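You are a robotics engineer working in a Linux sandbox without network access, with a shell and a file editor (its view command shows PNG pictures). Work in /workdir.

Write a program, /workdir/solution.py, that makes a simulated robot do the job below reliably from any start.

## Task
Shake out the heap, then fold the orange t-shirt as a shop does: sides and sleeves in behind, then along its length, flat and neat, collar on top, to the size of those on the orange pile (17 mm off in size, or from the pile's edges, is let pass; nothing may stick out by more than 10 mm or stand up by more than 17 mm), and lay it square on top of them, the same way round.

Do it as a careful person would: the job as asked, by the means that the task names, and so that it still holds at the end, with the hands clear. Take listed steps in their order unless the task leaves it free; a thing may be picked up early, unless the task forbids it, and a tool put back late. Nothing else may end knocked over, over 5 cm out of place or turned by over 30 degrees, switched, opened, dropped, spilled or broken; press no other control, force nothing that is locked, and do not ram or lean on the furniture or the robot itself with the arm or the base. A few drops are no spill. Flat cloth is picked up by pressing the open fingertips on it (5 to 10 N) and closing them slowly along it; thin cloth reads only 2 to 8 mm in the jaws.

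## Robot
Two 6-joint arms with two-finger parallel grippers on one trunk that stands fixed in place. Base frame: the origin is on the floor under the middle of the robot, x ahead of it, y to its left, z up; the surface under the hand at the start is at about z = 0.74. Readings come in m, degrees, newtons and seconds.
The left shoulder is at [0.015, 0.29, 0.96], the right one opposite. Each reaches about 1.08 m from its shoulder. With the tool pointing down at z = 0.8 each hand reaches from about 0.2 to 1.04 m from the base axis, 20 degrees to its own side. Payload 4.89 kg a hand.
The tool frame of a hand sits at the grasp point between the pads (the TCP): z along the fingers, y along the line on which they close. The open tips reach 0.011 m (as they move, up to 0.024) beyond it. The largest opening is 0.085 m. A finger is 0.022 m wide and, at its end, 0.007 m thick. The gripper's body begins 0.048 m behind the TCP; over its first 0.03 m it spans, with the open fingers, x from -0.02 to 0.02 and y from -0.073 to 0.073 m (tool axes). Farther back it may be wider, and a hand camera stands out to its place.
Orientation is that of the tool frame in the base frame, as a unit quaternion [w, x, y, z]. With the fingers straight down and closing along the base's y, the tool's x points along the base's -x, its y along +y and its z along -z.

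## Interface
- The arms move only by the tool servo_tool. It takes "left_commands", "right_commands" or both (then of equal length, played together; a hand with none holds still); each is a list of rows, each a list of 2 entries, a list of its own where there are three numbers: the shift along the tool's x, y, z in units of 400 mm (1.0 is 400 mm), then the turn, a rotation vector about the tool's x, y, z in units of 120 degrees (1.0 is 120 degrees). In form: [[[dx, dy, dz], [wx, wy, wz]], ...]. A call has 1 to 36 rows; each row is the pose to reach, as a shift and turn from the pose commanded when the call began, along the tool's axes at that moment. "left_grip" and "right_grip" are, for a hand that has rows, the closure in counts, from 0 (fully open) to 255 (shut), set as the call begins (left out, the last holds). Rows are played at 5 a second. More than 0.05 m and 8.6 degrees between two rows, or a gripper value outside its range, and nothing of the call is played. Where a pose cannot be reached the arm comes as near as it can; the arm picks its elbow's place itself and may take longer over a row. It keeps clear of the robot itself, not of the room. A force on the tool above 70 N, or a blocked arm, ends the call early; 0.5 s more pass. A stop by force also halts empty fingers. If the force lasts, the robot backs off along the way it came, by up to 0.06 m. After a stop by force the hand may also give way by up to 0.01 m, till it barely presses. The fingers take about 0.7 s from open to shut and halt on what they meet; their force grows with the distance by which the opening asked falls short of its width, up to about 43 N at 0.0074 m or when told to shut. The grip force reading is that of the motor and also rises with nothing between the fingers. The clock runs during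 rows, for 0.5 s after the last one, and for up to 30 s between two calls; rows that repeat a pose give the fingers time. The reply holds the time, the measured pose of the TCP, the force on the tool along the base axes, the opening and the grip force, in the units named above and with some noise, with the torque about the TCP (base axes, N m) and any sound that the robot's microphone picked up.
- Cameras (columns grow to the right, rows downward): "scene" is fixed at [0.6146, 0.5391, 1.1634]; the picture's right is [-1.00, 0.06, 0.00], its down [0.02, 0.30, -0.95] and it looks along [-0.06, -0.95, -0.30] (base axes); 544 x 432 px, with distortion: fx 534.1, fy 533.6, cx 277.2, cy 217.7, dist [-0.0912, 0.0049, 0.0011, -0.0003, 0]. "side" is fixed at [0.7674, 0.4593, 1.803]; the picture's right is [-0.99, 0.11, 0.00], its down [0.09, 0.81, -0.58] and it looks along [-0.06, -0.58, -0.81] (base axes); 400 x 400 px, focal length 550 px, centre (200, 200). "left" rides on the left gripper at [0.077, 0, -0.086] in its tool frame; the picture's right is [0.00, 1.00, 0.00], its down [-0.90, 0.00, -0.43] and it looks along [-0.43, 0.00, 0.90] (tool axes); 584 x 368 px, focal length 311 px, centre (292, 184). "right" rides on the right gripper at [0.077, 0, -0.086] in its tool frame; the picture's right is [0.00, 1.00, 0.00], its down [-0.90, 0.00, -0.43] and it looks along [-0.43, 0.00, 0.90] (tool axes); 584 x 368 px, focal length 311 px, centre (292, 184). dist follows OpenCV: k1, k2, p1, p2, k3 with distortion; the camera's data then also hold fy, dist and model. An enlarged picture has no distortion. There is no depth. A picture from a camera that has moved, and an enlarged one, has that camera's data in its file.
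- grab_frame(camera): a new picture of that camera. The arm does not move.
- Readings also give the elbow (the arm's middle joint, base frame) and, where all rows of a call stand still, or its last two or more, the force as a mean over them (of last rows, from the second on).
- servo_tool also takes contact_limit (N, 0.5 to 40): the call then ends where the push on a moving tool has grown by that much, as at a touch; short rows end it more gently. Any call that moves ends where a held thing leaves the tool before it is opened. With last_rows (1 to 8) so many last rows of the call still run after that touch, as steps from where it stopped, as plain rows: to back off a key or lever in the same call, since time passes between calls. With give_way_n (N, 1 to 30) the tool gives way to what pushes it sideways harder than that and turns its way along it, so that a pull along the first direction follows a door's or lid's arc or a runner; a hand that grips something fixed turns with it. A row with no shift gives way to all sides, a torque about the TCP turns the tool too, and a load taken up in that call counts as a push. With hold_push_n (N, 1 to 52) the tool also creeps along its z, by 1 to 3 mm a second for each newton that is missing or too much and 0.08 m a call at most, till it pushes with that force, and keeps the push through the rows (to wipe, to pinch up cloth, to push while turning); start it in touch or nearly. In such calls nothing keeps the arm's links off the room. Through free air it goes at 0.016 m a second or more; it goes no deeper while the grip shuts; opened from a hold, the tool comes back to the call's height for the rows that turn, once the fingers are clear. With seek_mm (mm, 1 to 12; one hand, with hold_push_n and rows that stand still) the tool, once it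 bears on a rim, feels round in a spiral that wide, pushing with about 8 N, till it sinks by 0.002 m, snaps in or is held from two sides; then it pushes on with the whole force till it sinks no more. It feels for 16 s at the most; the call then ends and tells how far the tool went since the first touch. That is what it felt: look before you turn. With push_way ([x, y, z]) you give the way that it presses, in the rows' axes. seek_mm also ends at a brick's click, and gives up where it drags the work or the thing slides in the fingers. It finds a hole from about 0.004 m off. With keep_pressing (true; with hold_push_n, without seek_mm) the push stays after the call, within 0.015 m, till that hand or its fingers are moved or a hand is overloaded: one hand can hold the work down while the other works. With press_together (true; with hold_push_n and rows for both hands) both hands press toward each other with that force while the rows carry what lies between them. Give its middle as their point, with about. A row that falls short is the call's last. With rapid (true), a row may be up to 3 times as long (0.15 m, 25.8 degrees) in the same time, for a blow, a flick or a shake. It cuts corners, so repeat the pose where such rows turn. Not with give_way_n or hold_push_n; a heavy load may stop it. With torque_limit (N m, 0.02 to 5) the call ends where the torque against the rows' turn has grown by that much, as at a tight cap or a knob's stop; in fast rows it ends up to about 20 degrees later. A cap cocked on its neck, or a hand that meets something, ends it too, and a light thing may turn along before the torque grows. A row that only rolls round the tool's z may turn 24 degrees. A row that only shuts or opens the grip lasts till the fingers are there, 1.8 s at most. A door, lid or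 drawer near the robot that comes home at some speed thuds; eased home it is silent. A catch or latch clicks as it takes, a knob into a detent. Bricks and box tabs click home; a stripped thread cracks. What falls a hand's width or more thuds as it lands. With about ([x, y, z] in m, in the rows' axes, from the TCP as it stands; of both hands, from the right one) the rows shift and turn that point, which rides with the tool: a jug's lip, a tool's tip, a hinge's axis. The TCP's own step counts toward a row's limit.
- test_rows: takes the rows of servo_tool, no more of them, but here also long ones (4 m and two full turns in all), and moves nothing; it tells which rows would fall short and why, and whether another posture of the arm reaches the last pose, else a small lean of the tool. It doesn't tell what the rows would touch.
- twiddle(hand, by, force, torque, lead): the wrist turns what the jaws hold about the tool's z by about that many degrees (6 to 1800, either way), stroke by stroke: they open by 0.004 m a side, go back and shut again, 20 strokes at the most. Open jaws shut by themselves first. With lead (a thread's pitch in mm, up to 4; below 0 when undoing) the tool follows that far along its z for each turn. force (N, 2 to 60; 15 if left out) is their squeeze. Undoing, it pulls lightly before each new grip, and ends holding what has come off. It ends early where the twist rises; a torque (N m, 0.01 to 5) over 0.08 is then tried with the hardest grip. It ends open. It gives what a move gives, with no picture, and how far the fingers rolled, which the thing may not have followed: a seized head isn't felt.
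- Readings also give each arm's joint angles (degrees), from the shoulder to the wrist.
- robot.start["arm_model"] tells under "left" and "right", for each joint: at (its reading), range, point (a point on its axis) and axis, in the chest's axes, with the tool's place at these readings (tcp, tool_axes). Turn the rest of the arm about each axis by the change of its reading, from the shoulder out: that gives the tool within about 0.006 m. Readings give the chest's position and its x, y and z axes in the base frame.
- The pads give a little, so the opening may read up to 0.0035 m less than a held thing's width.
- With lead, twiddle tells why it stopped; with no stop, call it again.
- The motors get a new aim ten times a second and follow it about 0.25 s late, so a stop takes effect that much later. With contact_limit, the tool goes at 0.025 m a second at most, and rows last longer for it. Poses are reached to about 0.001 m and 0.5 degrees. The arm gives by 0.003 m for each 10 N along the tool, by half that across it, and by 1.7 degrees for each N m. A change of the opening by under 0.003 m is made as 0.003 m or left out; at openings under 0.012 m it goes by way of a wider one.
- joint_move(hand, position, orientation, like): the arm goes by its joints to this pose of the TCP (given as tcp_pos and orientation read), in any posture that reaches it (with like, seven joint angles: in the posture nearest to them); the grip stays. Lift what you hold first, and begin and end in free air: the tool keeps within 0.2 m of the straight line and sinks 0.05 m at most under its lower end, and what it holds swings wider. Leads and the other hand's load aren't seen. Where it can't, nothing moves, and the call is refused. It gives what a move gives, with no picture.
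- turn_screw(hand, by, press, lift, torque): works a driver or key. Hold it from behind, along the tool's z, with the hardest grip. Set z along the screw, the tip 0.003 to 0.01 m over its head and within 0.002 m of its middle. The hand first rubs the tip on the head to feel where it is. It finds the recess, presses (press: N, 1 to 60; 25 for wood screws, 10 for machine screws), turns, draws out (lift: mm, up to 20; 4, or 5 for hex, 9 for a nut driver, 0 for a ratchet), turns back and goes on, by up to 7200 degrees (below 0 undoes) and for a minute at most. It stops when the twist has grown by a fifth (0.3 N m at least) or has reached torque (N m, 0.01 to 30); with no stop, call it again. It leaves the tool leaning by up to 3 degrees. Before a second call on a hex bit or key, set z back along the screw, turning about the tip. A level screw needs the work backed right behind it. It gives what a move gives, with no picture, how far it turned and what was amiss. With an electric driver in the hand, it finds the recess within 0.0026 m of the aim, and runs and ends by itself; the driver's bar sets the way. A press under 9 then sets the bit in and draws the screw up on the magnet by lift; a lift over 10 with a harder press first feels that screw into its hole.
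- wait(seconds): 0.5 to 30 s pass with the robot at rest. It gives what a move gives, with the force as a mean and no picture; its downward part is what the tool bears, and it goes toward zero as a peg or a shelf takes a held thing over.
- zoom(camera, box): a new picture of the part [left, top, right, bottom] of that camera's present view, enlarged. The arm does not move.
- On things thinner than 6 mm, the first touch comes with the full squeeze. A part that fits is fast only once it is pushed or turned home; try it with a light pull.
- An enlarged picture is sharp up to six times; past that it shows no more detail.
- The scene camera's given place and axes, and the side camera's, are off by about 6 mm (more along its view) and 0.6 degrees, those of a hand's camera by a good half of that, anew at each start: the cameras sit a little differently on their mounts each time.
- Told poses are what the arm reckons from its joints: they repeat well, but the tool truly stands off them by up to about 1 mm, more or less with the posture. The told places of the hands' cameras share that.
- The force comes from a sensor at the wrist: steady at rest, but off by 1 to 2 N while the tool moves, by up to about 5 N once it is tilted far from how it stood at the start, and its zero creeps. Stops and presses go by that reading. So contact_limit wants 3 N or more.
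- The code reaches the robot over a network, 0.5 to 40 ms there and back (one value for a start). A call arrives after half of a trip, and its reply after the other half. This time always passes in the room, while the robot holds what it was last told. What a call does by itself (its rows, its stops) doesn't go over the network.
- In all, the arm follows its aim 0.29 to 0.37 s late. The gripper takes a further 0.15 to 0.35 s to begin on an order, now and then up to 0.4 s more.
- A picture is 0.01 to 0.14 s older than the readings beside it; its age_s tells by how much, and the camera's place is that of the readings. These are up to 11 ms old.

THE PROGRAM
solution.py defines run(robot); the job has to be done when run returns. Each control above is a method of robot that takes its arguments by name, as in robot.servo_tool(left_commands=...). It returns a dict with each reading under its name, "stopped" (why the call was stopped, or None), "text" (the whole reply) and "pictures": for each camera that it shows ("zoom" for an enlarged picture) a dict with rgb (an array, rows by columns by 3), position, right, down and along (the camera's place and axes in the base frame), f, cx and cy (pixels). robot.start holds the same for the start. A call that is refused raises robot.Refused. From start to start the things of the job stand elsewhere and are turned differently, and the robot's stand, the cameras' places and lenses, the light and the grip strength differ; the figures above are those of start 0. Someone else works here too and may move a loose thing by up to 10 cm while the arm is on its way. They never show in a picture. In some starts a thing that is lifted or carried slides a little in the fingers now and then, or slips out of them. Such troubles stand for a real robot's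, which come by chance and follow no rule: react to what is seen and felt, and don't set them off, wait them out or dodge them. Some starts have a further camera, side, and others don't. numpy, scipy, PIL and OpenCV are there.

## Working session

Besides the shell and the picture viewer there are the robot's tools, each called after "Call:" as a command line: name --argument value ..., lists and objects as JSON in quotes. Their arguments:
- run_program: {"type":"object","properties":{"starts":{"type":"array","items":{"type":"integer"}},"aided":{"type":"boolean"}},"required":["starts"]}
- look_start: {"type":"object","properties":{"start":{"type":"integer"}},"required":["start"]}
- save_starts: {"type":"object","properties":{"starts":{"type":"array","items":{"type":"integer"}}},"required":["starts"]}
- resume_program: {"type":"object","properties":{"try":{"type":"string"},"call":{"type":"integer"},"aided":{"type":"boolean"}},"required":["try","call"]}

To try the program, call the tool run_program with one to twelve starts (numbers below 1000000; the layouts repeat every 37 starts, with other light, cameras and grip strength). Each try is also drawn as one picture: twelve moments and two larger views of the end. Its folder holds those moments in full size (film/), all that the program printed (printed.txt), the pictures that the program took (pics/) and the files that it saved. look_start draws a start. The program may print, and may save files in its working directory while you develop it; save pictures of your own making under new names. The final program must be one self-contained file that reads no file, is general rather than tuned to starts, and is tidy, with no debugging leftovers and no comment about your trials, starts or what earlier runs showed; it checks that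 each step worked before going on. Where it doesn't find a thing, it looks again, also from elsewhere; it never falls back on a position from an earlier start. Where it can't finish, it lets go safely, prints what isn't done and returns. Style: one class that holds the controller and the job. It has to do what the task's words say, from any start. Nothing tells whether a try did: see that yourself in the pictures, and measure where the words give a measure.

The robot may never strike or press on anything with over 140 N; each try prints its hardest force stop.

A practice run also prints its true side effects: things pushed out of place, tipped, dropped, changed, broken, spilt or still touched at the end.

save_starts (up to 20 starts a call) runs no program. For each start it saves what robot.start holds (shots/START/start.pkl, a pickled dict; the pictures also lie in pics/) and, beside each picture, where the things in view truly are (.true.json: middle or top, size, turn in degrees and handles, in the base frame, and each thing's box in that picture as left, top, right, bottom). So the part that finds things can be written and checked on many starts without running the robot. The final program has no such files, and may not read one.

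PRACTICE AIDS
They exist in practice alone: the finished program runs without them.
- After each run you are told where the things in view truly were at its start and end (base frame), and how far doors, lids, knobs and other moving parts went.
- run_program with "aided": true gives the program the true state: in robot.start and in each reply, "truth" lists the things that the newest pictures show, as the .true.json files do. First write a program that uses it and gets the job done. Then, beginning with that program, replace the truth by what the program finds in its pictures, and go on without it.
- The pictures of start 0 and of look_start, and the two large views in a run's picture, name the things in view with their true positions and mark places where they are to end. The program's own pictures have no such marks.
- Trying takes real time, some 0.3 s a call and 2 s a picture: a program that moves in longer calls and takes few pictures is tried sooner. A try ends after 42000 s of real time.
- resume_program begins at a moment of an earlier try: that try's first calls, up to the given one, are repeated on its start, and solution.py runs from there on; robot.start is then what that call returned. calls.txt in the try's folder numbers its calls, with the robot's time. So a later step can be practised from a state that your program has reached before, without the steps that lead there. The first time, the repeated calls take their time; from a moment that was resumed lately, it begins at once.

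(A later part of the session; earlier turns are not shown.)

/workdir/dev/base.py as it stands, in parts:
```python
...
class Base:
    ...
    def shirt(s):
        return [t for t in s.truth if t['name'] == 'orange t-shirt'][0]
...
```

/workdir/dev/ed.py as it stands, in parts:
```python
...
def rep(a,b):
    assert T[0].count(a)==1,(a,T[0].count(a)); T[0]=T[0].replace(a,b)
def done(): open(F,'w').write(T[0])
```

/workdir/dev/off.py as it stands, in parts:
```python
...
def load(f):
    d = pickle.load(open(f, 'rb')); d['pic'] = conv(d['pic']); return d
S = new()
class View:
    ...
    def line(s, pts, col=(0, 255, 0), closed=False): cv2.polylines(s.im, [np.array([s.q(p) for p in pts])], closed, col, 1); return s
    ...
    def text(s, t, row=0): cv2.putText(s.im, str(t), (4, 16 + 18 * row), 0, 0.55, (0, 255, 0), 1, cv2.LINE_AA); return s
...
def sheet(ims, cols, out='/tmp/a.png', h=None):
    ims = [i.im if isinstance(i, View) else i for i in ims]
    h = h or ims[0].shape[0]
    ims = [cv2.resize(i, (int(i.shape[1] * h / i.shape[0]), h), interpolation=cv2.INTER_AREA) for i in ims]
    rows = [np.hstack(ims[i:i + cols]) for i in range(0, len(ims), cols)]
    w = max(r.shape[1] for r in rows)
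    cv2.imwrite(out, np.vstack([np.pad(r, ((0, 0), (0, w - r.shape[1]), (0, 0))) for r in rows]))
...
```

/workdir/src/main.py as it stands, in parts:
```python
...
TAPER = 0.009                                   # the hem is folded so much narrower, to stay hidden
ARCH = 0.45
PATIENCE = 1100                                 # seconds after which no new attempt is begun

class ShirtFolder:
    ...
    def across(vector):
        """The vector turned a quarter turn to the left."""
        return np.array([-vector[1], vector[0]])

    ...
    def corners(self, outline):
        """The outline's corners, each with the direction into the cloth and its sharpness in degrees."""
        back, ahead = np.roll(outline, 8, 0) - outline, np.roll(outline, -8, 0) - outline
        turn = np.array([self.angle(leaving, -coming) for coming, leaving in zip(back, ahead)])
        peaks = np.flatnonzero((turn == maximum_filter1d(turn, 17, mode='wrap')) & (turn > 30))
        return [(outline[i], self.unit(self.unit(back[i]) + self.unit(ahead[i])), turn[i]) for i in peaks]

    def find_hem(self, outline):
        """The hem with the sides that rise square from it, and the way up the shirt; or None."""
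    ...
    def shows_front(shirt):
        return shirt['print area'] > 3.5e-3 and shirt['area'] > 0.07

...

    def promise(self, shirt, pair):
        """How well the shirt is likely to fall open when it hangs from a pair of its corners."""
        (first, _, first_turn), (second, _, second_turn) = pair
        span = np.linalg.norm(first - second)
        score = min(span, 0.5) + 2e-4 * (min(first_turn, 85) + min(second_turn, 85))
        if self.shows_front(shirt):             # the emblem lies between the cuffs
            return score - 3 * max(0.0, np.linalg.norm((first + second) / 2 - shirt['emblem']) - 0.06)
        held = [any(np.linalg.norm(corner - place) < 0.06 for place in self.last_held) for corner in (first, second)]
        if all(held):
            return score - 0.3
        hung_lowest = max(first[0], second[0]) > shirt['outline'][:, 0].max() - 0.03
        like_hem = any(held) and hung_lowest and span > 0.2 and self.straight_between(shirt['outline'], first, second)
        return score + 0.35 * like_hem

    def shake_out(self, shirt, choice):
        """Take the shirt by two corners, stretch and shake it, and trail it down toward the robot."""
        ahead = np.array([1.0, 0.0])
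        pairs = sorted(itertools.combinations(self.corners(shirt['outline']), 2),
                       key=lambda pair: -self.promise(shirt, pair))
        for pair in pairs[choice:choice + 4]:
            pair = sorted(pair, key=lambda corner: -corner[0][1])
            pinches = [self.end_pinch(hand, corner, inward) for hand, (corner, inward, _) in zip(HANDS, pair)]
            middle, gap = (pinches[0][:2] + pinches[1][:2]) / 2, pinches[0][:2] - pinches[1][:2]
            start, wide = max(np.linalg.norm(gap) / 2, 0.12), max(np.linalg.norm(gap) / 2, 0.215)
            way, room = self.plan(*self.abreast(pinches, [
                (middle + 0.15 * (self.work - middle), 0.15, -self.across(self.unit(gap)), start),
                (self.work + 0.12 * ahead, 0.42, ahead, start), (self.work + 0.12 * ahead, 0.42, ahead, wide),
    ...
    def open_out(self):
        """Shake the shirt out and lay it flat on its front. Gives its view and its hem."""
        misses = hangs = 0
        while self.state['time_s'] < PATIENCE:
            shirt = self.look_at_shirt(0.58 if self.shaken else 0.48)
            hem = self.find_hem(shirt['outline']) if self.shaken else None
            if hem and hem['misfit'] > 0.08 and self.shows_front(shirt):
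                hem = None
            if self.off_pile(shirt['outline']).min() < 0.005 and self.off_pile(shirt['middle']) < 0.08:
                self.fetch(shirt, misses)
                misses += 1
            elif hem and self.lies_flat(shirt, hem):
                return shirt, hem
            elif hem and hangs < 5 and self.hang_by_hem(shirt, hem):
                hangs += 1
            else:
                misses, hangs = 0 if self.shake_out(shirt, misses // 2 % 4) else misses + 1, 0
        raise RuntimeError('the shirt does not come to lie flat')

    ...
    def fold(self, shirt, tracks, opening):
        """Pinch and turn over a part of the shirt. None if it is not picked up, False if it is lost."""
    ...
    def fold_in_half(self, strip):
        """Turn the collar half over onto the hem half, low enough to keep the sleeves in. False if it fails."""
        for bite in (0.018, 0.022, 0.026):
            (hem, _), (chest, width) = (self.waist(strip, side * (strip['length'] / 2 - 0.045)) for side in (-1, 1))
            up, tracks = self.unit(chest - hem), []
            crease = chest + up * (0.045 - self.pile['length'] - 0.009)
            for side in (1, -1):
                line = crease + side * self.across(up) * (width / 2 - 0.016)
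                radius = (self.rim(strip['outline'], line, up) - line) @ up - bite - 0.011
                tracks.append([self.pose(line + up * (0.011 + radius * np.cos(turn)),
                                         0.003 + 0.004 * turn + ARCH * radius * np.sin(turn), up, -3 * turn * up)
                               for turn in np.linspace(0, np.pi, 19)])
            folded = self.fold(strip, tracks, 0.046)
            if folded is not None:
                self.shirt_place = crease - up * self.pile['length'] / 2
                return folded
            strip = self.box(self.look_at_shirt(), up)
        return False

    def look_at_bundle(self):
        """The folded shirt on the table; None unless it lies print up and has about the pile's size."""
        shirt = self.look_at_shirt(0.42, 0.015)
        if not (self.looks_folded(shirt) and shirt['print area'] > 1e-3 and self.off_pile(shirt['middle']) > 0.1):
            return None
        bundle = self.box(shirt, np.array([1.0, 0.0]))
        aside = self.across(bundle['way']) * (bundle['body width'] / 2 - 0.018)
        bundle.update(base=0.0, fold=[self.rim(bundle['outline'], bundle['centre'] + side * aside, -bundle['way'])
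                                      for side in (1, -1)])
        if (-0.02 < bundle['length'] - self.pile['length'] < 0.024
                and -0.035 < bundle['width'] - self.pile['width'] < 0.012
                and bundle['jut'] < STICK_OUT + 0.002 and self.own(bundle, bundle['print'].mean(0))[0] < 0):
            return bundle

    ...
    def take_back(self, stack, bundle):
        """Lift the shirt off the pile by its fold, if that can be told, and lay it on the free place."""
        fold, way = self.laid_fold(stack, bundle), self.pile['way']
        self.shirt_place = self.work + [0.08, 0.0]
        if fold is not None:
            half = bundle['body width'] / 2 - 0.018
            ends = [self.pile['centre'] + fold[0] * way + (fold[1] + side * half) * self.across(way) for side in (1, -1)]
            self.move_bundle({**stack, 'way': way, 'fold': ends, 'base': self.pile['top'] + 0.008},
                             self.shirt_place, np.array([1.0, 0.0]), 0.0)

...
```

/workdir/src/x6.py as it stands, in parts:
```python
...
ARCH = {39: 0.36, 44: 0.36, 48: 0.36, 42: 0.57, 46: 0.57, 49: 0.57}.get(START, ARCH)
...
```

View /tmp/a.png

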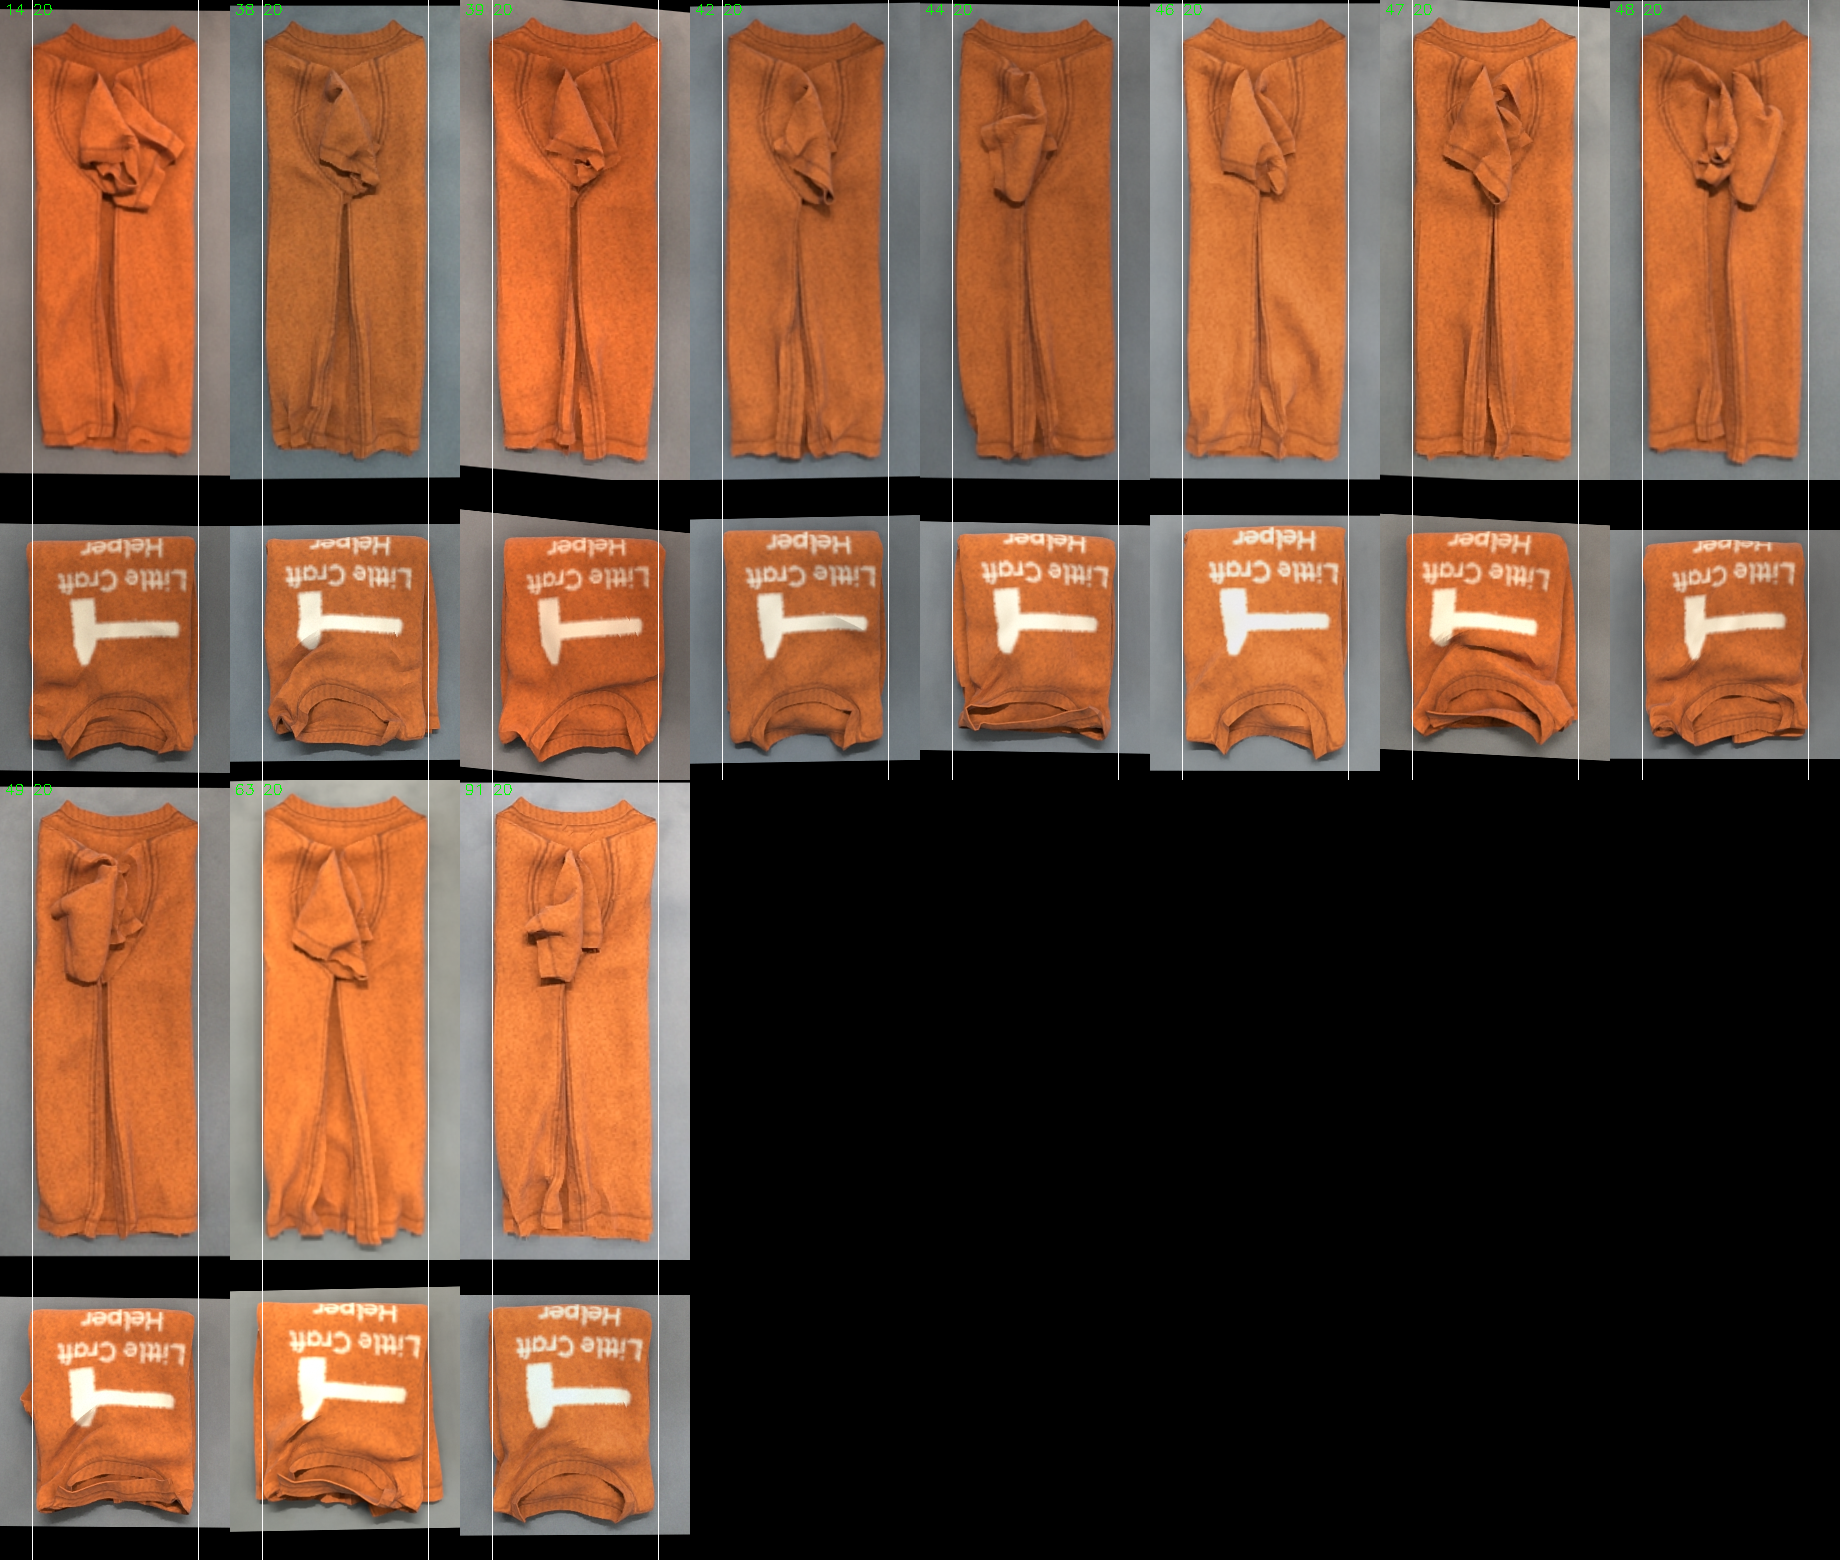

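```bash
cd /workdir && for f in src/x1.py src/x2.py src/x3.py src/x4.py src/x5.py; do echo "=== $f"; cut -c1-220 $f | head -70; done; ls dev
```

```text
=== src/x1.py
def run(robot):
    s = Dev(robot); s.run(); log('pile', brief(s.pile), brief(s.camera_turn))
    if s.pile:
        s.look('right', s.pile['middle'], s.pile['top'] + 0.38, s.pile['top'] + 0.01, lambda t: True); s.snap('scene')
        s.heights('right', s.pile['centre'], s.pile['top'] + 0.015, 0.14)
=== src/x2.py
VAR = {3: ('side', 0.012), 4: ('side', 0.03), 16: ('side', 0.012), 26: ('side', 0.03), 30: ('diag', 0.02), 32: ('diag', 0.02)}.get(START, ('side', 0.02))
class X(Dev):
    hem_drop = VAR[1]
    def hem_pinch(s, shirt, end, inward, up):
        if VAR[0] == 'side': return super().hem_pinch(shirt, end, inward, up)
        d = s.unit(inward + up)
        return s.pose(s.rim(shirt['outline'], end, -d) + 0.02 * d, 0.003, d)
    def let_go(s, *a):
        lay = any(f.function == 'lay_on_pile' for f in inspect.stack(0))
        if lay: s.snap('scene')
        super().let_go(*a)
        if lay: s.snap('scene')
    def fold_in_half(s, strip):
        s.heights('left', strip['centre'] + 0.12 * strip['way'], 0.02, 0.12)
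        b = super().fold_in_half(strip)
        if b: s.heights('left', b['centre'], 0.025, 0.14)
        return b
def run(robot):
    s = X(robot); s.run(); log('pile', brief(s.pile), brief(s.camera_turn))
    if s.pile and np.linalg.norm(np.array([t for t in s.robot.truth if t['name'] == 'orange t-shirt'][0]['centre'][:2]) - s.pile['centre']) < 0.1:
        P = s.pile
        s.look('right', P['middle'], P['top'] + 0.38, P['top'] + 0.02, lambda t: True); s.snap('scene')
        pts, H, _ = s.heights('right', P['centre'], P['top'] + 0.02, 0.14)
        own = (pts - P['centre']) @ np.array([P['way'], s.across(P['way'])]).T
        H = np.where((np.abs(own[..., 0]) < 0.09) & (np.abs(own[..., 1]) < 0.075), median_filter(H, 9), 0)
        for _ in range(4):
            i = np.unravel_index(H.argmax(), H.shape); p, h = pts[i], H[i]
            H = np.where(np.linalg.norm(pts - p, axis=2) < 0.05, 0, H)
            pose = s.leaned('right', s.pose(p, h + 0.02)); log('pat', own[i].round(3), h)
            s.travel({'right': pose + [0, 0, 0.02, 0, 0, 0]}, 0.012)
            s.move({'right': pose - [0, 0, 0.03, 0, 0, 0]}, speed=0.015, rest=3, hold_push_n=12)
            s.move({'right': pose + [0, 0, 0.02, 0, 0, 0]}, speed=0.02)
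        s.heights('right', P['centre'], P['top'] + 0.02, 0.14); s.snap('scene')
=== src/x3.py
PATIENCE = 600
SPREAD = {40: 0.016, 41: 0.022, 45: 0.016, 53: 0.022, 67: 0.016, 69: 0.022}.get(START, SPREAD)
MODE = {40: 'relay', 41: 'strip', 53: 'refold', 67: 'drop', 69: 'slip'}.get(START)
class X(Dev):
    once = True
    def fire(s, mode):
        if MODE == mode and s.once: s.once = False; log('FORCED', mode); return True
    def carry(s, *w, **k):
        lay = any(f.function == 'move_bundle' for f in inspect.stack(0))
        if lay and k.get('speed') == 0.025:
            s.snap('scene'); s.snap('side')
            if s.fire('drop'): s.let_go(); return False
        return super().carry(*w, **k)
    def shake(s):
        if s.fire('slip'): s.play([s.here(['left'])] * 4, opening=0.05); return False
        return super().shake()
    def fold_sides(s, *a):
        r = super().fold_sides(*a); return None if r and s.fire('strip') else r
    def pat_flat(s, stack):
        r = super().pat_flat(stack); s.look_at_stack()
        return False if s.fire('relay') or s.fire('refold') else r
    def look_at_bundle(s):
        r = super().look_at_bundle()
        if MODE == 'refold' and s.once is False: s.once = None; return None
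        return r
def run(robot):
    s = X(robot); s.run(); log('pile', brief(s.pile), brief(s.camera_turn)); s.snap('scene')
=== src/x4.py
PATIENCE = 640
MODE = {77: 'relay', 104: 'drop', 90: 'offset'}.get(START)
class X(Dev):
    once = True
    def fire(s, mode):
        if MODE == mode and s.once: s.once = False; log('FORCED', mode); return True
    def carry(s, *w, **k):
        lay = any(f.function == 'move_bundle' for f in inspect.stack(0))
        if lay and k.get('speed') == 0.025:
            s.snap('scene')
            if s.fire('drop'): s.move(w[0], speed=0.025); s.let_go(['right']); return False
        return super().carry(*w, **k)
    def move_bundle(s, bundle, centre, collar, base):
        if s.fire('offset'): centre = centre + [-0.03, 0.04]
        return super().move_bundle(bundle, centre, collar, base)
    def pat(s, *a):
        super().pat(*a); s.picture('right'); log('pat', [(t['centre'], t.get('top_z')) for t in s.robot.truth])
    def pat_flat(s):
        return False if s.fire('relay') else super().pat_flat()
def run(robot):
    s = X(robot); s.run(); log('pile', brief(s.pile), brief(s.camera_turn)); s.snap('scene')
=== src/x5.py
PATIENCE = 380
class X(Dev):
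    opened = 0
    def open_out(s):
        s.opened += 1
        if s.opened > 1: raise RuntimeError('DEV: second pass')
        return super().open_out()
    def carry(s, *w, **k):
        if k.get('speed') == 0.025: s.snap('scene')
        return super().carry(*w, **k)
def run(robot):
    s = X(robot); s.run(); log('pile', brief(s.pile), brief(s.camera_turn)); s.snap('scene')
al.py
base.py
c2.py
common.py
e1.py
e2.py
e3.py
e4.py
e5.py
e6.py
e7.py
ed.py
emb.py
ends.py
ends2.py
ends3.py
ends4.py
fin.py
fl.py
hang.py
hc.py
hm.py
kin.py
kinpart.py
l8.py
looks.py
mock.py
off.py
pairs.py
per.py
prof.py
room.py
sb.py
seq.py
sim.py
sl.py
sq.py
st.py
stages.py
vis.py
```

```bash
cd /workdir && diff src/main_015.py src/main_016.py | head -220; cat runs/017_start48/printed.txt | head; tail -5 runs/017_start48/calls.txt
```

```text
25a26
> EMBLEM_DROP = 0.128                             # from the collar's points down to the emblem
28a30
> DRAG = 0.028                                    # by how much pinching the hem and turning it draws the strip along
915a918,923
>     def waist(self, strip, along):
>         """The strip's middle and its width at a distance up from its centre."""
>         near = strip['outline'][np.abs(self.own(strip, strip['outline'])[:, 0] - along) < 0.015]
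>         left, right = (near[self.own(strip, near)[:, 1] * side > 0].mean(0) for side in (1, -1))
>         return (left + right) / 2, np.linalg.norm(left - right)
> 
917c925
<         """Turn the collar half over onto the hem half. False if it went wrong."""
---
>         """Turn the hem half over onto the collar half. False if it went wrong."""
919,920c927,929
<             up, tracks = strip['way'], []
<             crease = strip['centre'] + up * (strip['length'] / 2 - self.pile['length'] - 0.009)
---
>             (hem, width), (chest, _) = (self.waist(strip, side * (strip['length'] / 2 - 0.05)) for side in (-1, 1))
>             down, tracks = self.unit(hem - chest), []
>             crease = chest + down * (self.pile['length'] - 0.05 + DRAG)
922,925c931,934
<                 line = crease + side * self.across(up) * (strip['body width'] / 2 - 0.016)
<                 radius = (self.rim(strip['outline'], line, up) - line) @ up - bite - 0.011
<                 tracks.append([self.pose(line + up * (0.011 + radius * np.cos(turn)),
<                                          0.003 + 0.004 * turn + 0.75 * radius * np.sin(turn), up, -3 * turn * up)
---
>                 line = crease + side * self.across(down) * (width / 2 - 0.016)
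>                 radius = (self.rim(strip['outline'], line, down) - line) @ down - bite
>                 tracks.append([self.pose(line + down * radius * np.cos(turn),
>                                          0.003 + 0.004 * turn + 0.75 * radius * np.sin(turn), down, -3 * turn * down)
929c938
<                 self.shirt_place = crease - up * self.pile['length'] / 2
---
>                 self.shirt_place = crease - down * self.pile['length'] / 2
931c940
<             strip = self.box(self.look_at_shirt(), up)
---
>             strip = self.box(self.look_at_shirt(), -down)
935c944
<         """The folded shirt on the table; None unless it lies print up and has about the pile's size."""
---
>         """The folded shirt on the table; None unless it lies on its front and has about the pile's size."""
937c946
<         if not (self.looks_folded(shirt) and shirt['print area'] > 1e-3 and self.off_pile(shirt['middle']) > 0.1):
---
>         if not (self.looks_folded(shirt) and shirt['print area'] < 2e-3 and self.off_pile(shirt['middle']) > 0.1):
939c948
<         bundle = self.box(shirt, np.array([1.0, 0.0]))
---
>         bundle = self.box(shirt, np.array([-1.0, 0.0]))
944,945c953
<                 and -0.035 < bundle['width'] - self.pile['width'] < 0.012
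<                 and bundle['jut'] < STICK_OUT + 0.002 and self.own(bundle, bundle['print'].mean(0))[0] < 0):
---
>                 and -0.035 < bundle['width'] - self.pile['width'] < 0.012 and bundle['jut'] < STICK_OUT + 0.002):
952a961
>         before, after = np.sign(way[0]) * way, -np.sign(way[0]) * collar
954,959c963,968
<         stations = [(middle, bundle['base'] + 0.008, way), (middle + 0.05 * way, bundle['base'] + 0.1, way),
<                     (middle + 0.1 * way, clear, way), (end + 0.222 * collar, clear, collar)]
<         stations += [(end + along * collar, base + height, collar)
<                      for along, height in ((0.13, 0.145), (0.03, 0.05), (0.0, 0.034))]
<         pinches = [self.pose(place + 0.008 * way, bundle['base'] + 0.008, way, tilt * self.across(way))
<                    for place, tilt in zip(bundle['fold'], (24, 14))]
---
>         stations = [(middle + along * way, height, before) for along, height in (
>             (0.0, bundle['base'] + 0.008), (0.05, bundle['base'] + 0.1), (0.1, clear))]
>         stations += [(end + along * collar, height, after) for along, height in (
>             (0.222, clear), (0.13, base + 0.145), (0.03, base + 0.05), (0.0, base + 0.034))]
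>         pinches = [self.pose(place + 0.008 * way, bundle['base'] + 0.008, before, tilt * self.across(before))
>                    for place, tilt in zip(sorted(bundle['fold'], key=lambda place: -place[1]), (24, 14))]
968c977
<         """Hang the bundle from its fold and trail it down round a centre, its collar end first."""
---
>         """Hang the bundle from its fold and trail it down round a centre, the other side up."""
981,983c990,992
<         if 0.7 < stack['emblem area'] / bundle['emblem area'] < 1.45:
<             return (self.own(self.pile, stack['emblem']) - self.own(bundle, bundle['emblem'])
<                     + self.own(bundle, np.mean(bundle['fold'], 0)))
---
>         if 0.65 < stack['emblem area'] / self.pile['emblem area'] < 1.3:
>             (along, aside), (_, usual) = (self.own(self.pile, thing['emblem']) for thing in (stack, self.pile))
>             return np.array([along + EMBLEM_DROP - bundle['length'], aside - usual])
1019c1028
<         self.shirt_place = self.work + [0.08, 0.0]
---
>         self.shirt_place = self.work - [0.08, 0.0]
1024c1033
<                              self.shirt_place, np.array([1.0, 0.0]), 0.0)
---
>                              self.shirt_place, np.array([-1.0, 0.0]), 0.0)
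Not done: DEV: second pass.
142 215.6 s servo_tool
143 217.0 s servo_tool
144 218.7 s servo_tool
145 222.6 s servo_tool
146 222.6 s grab_frame
```

```bash
cd /workdir && cat dev/hang.py; python3 dev/hang.py '017_*'; cat dev/room.py; cat runs/009_start0/solution.py | grep -n -i -E 'MODE|VAR|collar end|shoulder' | head -30
```

```text
import cv2,glob,numpy as np,sys
sys.path.insert(0,'/workdir/dev')
from off import sheet
ims=[]
for r in sorted(sum((glob.glob('/workdir/runs/'+g) for g in sys.argv[1].split(',')),[])):
    f=sorted(glob.glob(r+'/*_scene.png'))
    if len(f)<2: continue
    im=cv2.imread(f[0]); b,g,rr=cv2.split(im.astype(int)); m=((rr-b)>0.3*(rr+g+b+20)).astype(np.uint8); m=cv2.morphologyEx(m,cv2.MORPH_OPEN,np.ones((3,3)))
    ys,xs=np.nonzero(m); y0=int(ys.min()); x0=int(np.median(xs[ys<y0+30]))
    c=cv2.getRectSubPix(im,(180,220),(x0,y0+60)); c=cv2.resize(c,None,fx=2,fy=2,interpolation=cv2.INTER_CUBIC); cv2.putText(c,r[-11:],(4,14),0,0.5,(0,255,0)); ims.append(c)
sheet(ims,5,'/tmp/a1.png')
import sys; sys.path.insert(0,'/workdir/dev')
from sim import *
from multiprocessing import Pool
def go(n):
    r=Sim(n); s=off.new(); s.wall=r.wall+0.008; s.pile={'top':0.034,'length':0.222}; y=np.clip(r.pile[:,1].max()+0.28,0.04,0.25); out=[]
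    for half,tilts in ((0.063,(24,14)),(0.05,(24,14)),(0.05,(28,10)),(0.04,(30,8))):
        way=np.array([1.,0]); b={'way':way,'base':0,'fold':[np.array([0.62,y+k*half]) for k in (1,-1)]}
        centre,collar,base=r.pc,r.pw,0.034; clear=0.294
        middle,end=np.mean(b['fold'],0)+0.008*way,centre-collar*(0.111-0.025)
        st=[(middle+0.05*way,0.1,way),(middle+0.1*way,clear,way),(end+0.222*collar,clear,collar)]+[(end+a*collar,base+h,collar) for a,h in ((0.13,0.145),(0.03,0.05),(0.0,0.034))]
        p=[s.pose(q+0.008*way,0.008,way,t*s.across(way)) for q,t in zip(b['fold'],tilts)]
        poses,room=s.plan(*s.abreast(p,st)); out.append('%4.0f (%2.0f %2.0f)'%(room*1e3,*[np.linalg.norm(poses[-1][h][4:]) for h in H]))
    return 'L%-2d '%n+' '.join(out)+'  wall gap %.0f'%((r.pile[:,1].min()-r.wall)*1e3)
if __name__=='__main__':
    with Pool(2) as p: print('\n'.join(p.map(go,range(37))))
157:    c = gaussian_filter1d(c, 2, axis=0, mode='wrap')[::4]
243:    mode, la = [('P', 0), ('P', 30), ('P', 30), ('H', 30), ('S', 30), ('P', 20)][v]
244:    if mode == 'P':
270:    if mode != 'H':
276:        if mode == 'S': s.go(W(0.5, 0.9), W(0.7, 1.18), W(0.76, 1.14), W(0.39, 0.775), tag='lay3', step=0.048)
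```

View /tmp/a1.png

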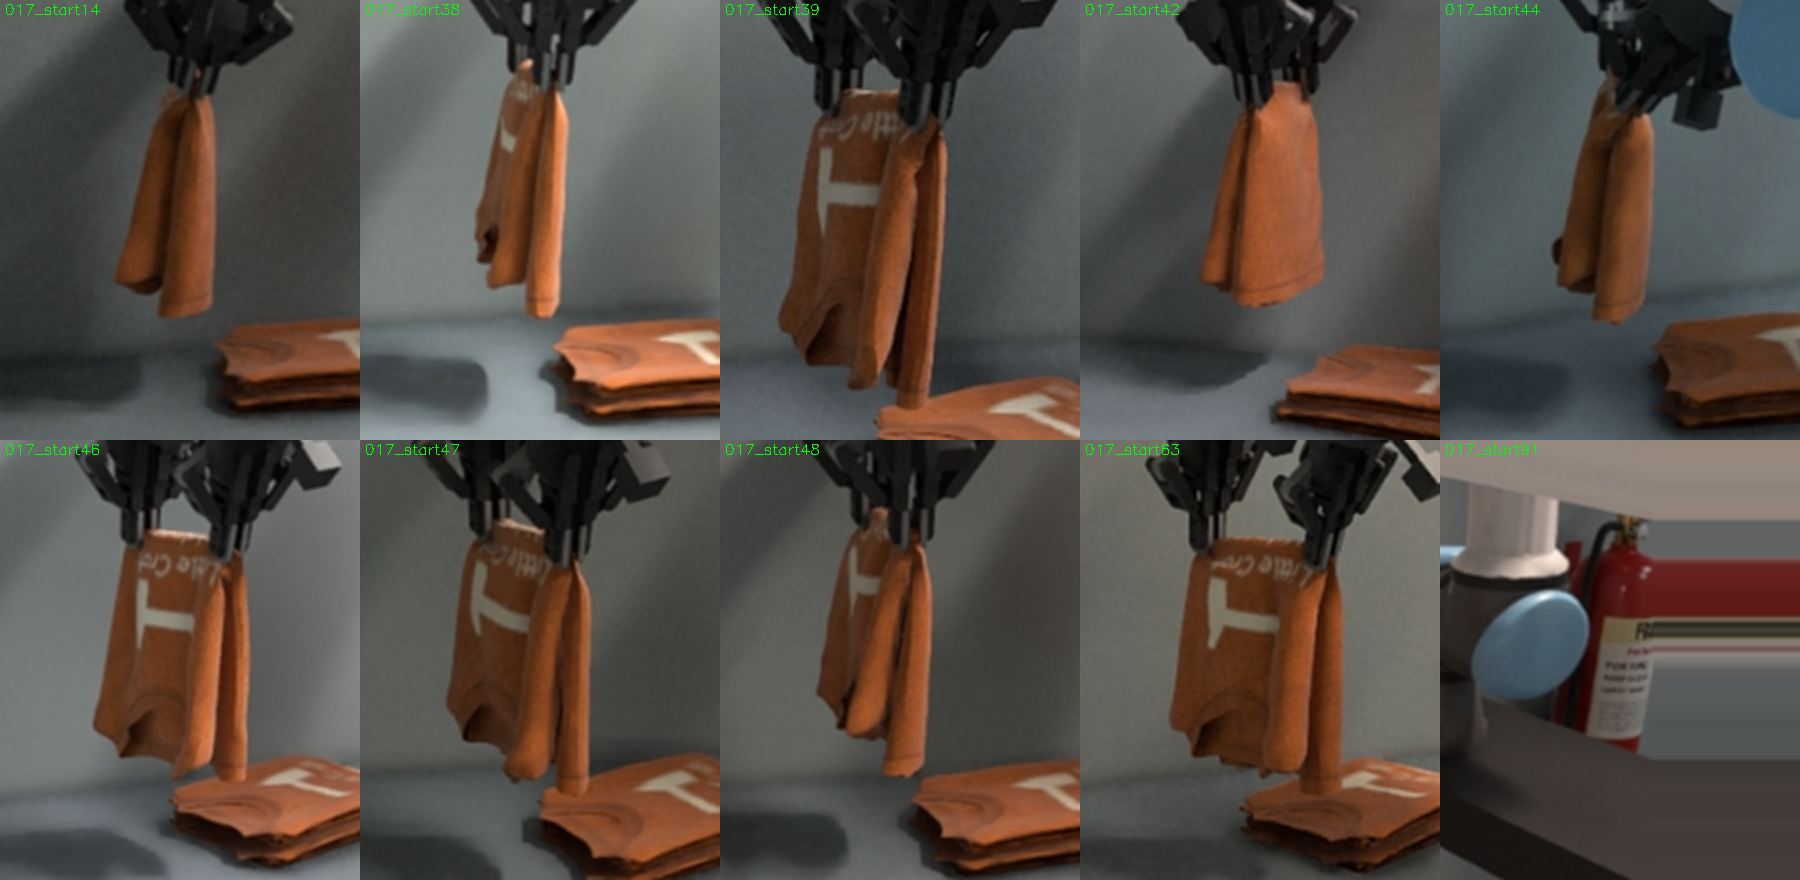

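```bash
cd /workdir && cat dev/ed.py && python3 - <<'E'
import sys; sys.path.insert(0,'/workdir/dev')
from ed import *
rep("""ARCH = 0.45
""","""HOLD = 0.04                                     # from the middle of the bundle's fold to each hand
""")
rep("0.003 + 0.004 * turn + ARCH * radius","0.003 + 0.004 * turn + 0.45 * radius")
rep("crease = chest + up * (0.045 - self.pile['length'] - 0.009)","crease = chest + up * (0.045 - self.pile['length'] - 0.015)")
rep("aside = self.across(bundle['way']) * (bundle['body width'] / 2 - 0.018)","aside = HOLD * self.across(bundle['way'])")
rep("""            half = bundle['body width'] / 2 - 0.018
""","")
rep("(fold[1] + side * half)","(fold[1] + side * HOLD)")
rep("zip(bundle['fold'], (24, 14))","zip(bundle['fold'], (30, 8))")
rep("def promise(self, shirt, pair):","def promise(self, shirt, hem, pair):")
rep("""        if self.shows_front(shirt):             # the emblem lies between the cuffs
            return score - 3 * max(0.0, np.linalg.norm((first + second) / 2 - shirt['emblem']) - 0.06)
""","""        if hem or self.shows_front(shirt):      # the cuffs are best: they lie on either side of the chest
            chest = hem['middle'] + 0.31 * hem['up'] if hem else shirt['emblem']
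            return score - 3 * max(0.0, np.linalg.norm((first + second) / 2 - chest) - 0.06)
""")
rep("def shake_out(self, shirt, choice):","def shake_out(self, shirt, hem, choice):")
rep("-self.promise(shirt, pair))","-self.promise(shirt, hem, pair))")
rep("""                hangs += 1
""","""                hangs += 2 if hem['misfit'] < 0.06 else 1
""")
rep("self.shake_out(shirt, misses // 2 % 4)","self.shake_out(shirt, hem, misses // 2 % 4)")
done()
E
cat > /tmp/t.py <<'E'
import sys; sys.path.insert(0,'/workdir/dev')
from off import *
import itertools, os
ims=[]
for f in sorted(glob.glob('/workdir/runs/017_start43/*look_openout.pkl'))+sorted(glob.glob('/workdir/runs/017_start4[89]/*look_openout.pkl'))[1:]:
    d=load(f); t=d['thing']; hem=S.find_hem(t['outline'])
    if not hem: continue
    pairs=sorted(itertools.combinations(S.corners(t['outline']),2),key=lambda p:-S.promise(t,hem,p))
    v=View(d['pic'],t['middle'],0.33,0.002).text(f[14:36]).text('%.3f'%hem['misfit'],1)
    for k,p in enumerate(pairs[:2]): v.line([p[0][0],p[1][0]],[(0,255,0),(255,0,0)][k])
    ims.append(v)
sheet(ims,5)
E
python3 /tmp/t.py; grep -n -E '^saved|^= (find_hem|hang|shake|lies_flat)' runs/017_start48/log.txt | cut -c1-150 | sed -n 1,60p
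```

```text
"""Tiny editing helpers: from ed import *; sub(...); rep(...); done()"""
F='/workdir/src/main.py'; T=[open(F).read()]
def sub(a,b,new):
    s=T[0]; assert s.count(a)==1,(a,s.count(a)); i=s.index(a); j=s.index(b,i+1); T[0]=s[:i]+new+s[j:]
def rep(a,b):
    assert T[0].count(a)==1,(a,T[0].count(a)); T[0]=T[0].replace(a,b)
def done(): open(F,'w').write(T[0])
2:saved 01_wall call 2 [([[0.683, -0.129, 0.741], [0.754, -0.112, 0.741], [0.822, -0.207, 0.741], [0.697, -0.046, 0.741]], [0.847, -0.127, 0.745], 0.2
9:saved 02_heights call 17 [([[0.683, -0.129, 0.741], [0.754, -0.112, 0.741], [0.822, -0.207, 0.741], [0.697, -0.046, 0.741]], [0.847, -0.127, 0.745],
12:saved 03_look_survey call 22 [([[0.683, -0.129, 0.741], [0.754, -0.112, 0.741], [0.822, -0.207, 0.741], [0.697, -0.046, 0.741]], [0.847, -0.127, 0.
16:saved 04_look_openout call 25 [([[0.683, -0.129, 0.741], [0.754, -0.112, 0.741], [0.822, -0.207, 0.741], [0.697, -0.046, 0.741]], [0.847, -0.127, 0
19:saved 05_hover call 27 [([[0.683, -0.129, 0.741], [0.754, -0.112, 0.741], [0.822, -0.207, 0.741], [0.697, -0.046, 0.741]], [0.847, -0.127, 0.745], 
20:saved 06_hover call 28 [([[0.683, -0.129, 0.741], [0.754, -0.112, 0.741], [0.822, -0.207, 0.741], [0.697, -0.046, 0.741]], [0.847, -0.127, 0.745], 
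32:= shake_out True
35:saved 07_look_openout call 43 [([[0.597, 0.219, 0.742], [0.654, -0.077, 0.742], [0.408, -0.198, 0.746], [0.391, 0.221, 0.753]], [0.504, 0.011, 0.74
40:saved 08_look_openout call 54 [([[0.597, 0.219, 0.742], [0.654, -0.077, 0.742], [0.408, -0.198, 0.746], [0.391, 0.221, 0.753]], [0.504, 0.011, 0.74
41:= find_hem {'ends': [[0.6633, -0.0832], [0.5988, 0.223]], 'middle': [0.6311, 0.0699], 'up': [-0.9786, -0.2059], 'misfit': 0.0518}
42:= lies_flat False
45:saved 09_hover call 56 [([[0.597, 0.219, 0.742], [0.654, -0.077, 0.742], [0.408, -0.198, 0.746], [0.391, 0.221, 0.753]], [0.504, 0.011, 0.746], 0.6
46:saved 10_hover call 57 [([[0.597, 0.219, 0.742], [0.654, -0.077, 0.742], [0.408, -0.198, 0.746], [0.391, 0.221, 0.753]], [0.504, 0.011, 0.746], 0.6
57:= hang_by_hem True
59:saved 11_look_openout call 69 [([[0.813, 0.188, 0.752], [0.804, -0.113, 0.747], [0.517, -0.146, 0.746], [0.501, 0.201, 0.748]], [0.388, 0.027, 0.74
60:= find_hem {'ends': [[0.8038, -0.1125], [0.8059, 0.192]], 'middle': [0.8049, 0.0398], 'up': [-1.0, 0.0069], 'misfit': 0.0403}
61:= lies_flat True
64:saved 12_hover call 71 [([[0.813, 0.188, 0.752], [0.804, -0.113, 0.747], [0.517, -0.146, 0.746], [0.501, 0.201, 0.748]], [0.388, 0.027, 0.742], 0.9
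65:saved 13_hover call 72 [([[0.813, 0.188, 0.752], [0.804, -0.113, 0.747], [0.517, -0.146, 0.746], [0.501, 0.201, 0.748]], [0.388, 0.027, 0.742], 0.9
76:saved 14_look_foldsides call 82 [([[0.813, 0.054, 0.757], [0.808, -0.106, 0.747], [0.518, -0.147, 0.746], [0.483, 0.054, 0.766]], [0.389, 0.035, 0.
80:saved 15_hover call 84 [([[0.813, 0.054, 0.757], [0.808, -0.106, 0.747], [0.518, -0.147, 0.746], [0.483, 0.054, 0.766]], [0.389, 0.035, 0.742], 0.6
81:saved 16_hover call 85 [([[0.813, 0.054, 0.757], [0.808, -0.106, 0.747], [0.518, -0.147, 0.746], [0.483, 0.054, 0.766]], [0.389, 0.035, 0.742], 0.6
92:saved 17_look_foldsides call 95 [([[0.82, 0.04, 0.757], [0.8, 0.017, 0.759], [0.508, 0.04, 0.759], [0.486, 0.084, 0.76]], [0.393, 0.049, 0.742], 0.
98:saved 18_hover call 97 [([[0.82, 0.04, 0.757], [0.8, 0.017, 0.759], [0.508, 0.04, 0.759], [0.486, 0.084, 0.76]], [0.393, 0.049, 0.742], 0.48, 0.783
99:saved 19_hover call 98 [([[0.82, 0.04, 0.757], [0.8, 0.017, 0.759], [0.508, 0.04, 0.759], [0.486, 0.084, 0.76]], [0.393, 0.049, 0.742], 0.48, 0.783
110:saved 20_look_lookatbundle call 108 [([[0.826, 0.042, 0.758], [0.806, 0.029, 0.754], [0.718, 0.037, 0.754], [0.708, 0.092, 0.751]], [0.816, 0.048,
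115:saved 21_look_putonpile call 113 [([[0.826, 0.042, 0.758], [0.806, 0.029, 0.754], [0.718, 0.037, 0.754], [0.708, 0.092, 0.751]], [0.816, 0.048, 0.
120:saved 22_hover call 115 [([[0.826, 0.042, 0.758], [0.806, 0.029, 0.754], [0.718, 0.037, 0.754], [0.708, 0.092, 0.751]], [0.816, 0.048, 0.761], 0.2
121:saved 23_hover call 116 [([[0.826, 0.042, 0.758], [0.806, 0.029, 0.754], [0.718, 0.037, 0.754], [0.708, 0.092, 0.751]], [0.816, 0.048, 0.761], 0.2
128:saved 25_snap call 122 [([[0.623, -0.355, 0.829], [0.63, -0.393, 0.837], [0.631, -0.375, 0.91], [0.615, -0.324, 0.952]], [0.654, -0.354, 0.863], 0
136:saved 26_look_finish call 131 [([[0.578, -0.352, 0.791], [0.58, -0.402, 0.786], [0.522, -0.397, 0.794], [0.494, -0.364, 0.792]], [0.573, -0.361, 0
142:saved 27_hover call 133 [([[0.578, -0.352, 0.791], [0.58, -0.402, 0.786], [0.522, -0.397, 0.794], [0.494, -0.364, 0.792]], [0.573, -0.361, 0.798],
143:saved 28_hover call 134 [([[0.578, -0.352, 0.791], [0.58, -0.402, 0.786], [0.522, -0.397, 0.794], [0.494, -0.364, 0.792]], [0.573, -0.361, 0.798],
150:saved 30_snap call 140 [([[0.816, 0.074, 0.822], [0.814, 0.036, 0.835], [0.82, 0.039, 0.896], [0.802, 0.071, 0.917]], [0.847, 0.065, 0.856], 0.1, 
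158:saved 32_snap call 146 [([[0.764, 0.078, 0.748], [0.76, 0.033, 0.747], [0.707, 0.04, 0.754], [0.681, 0.085, 0.75]], [0.758, 0.067, 0.752], 0.27, 0
```

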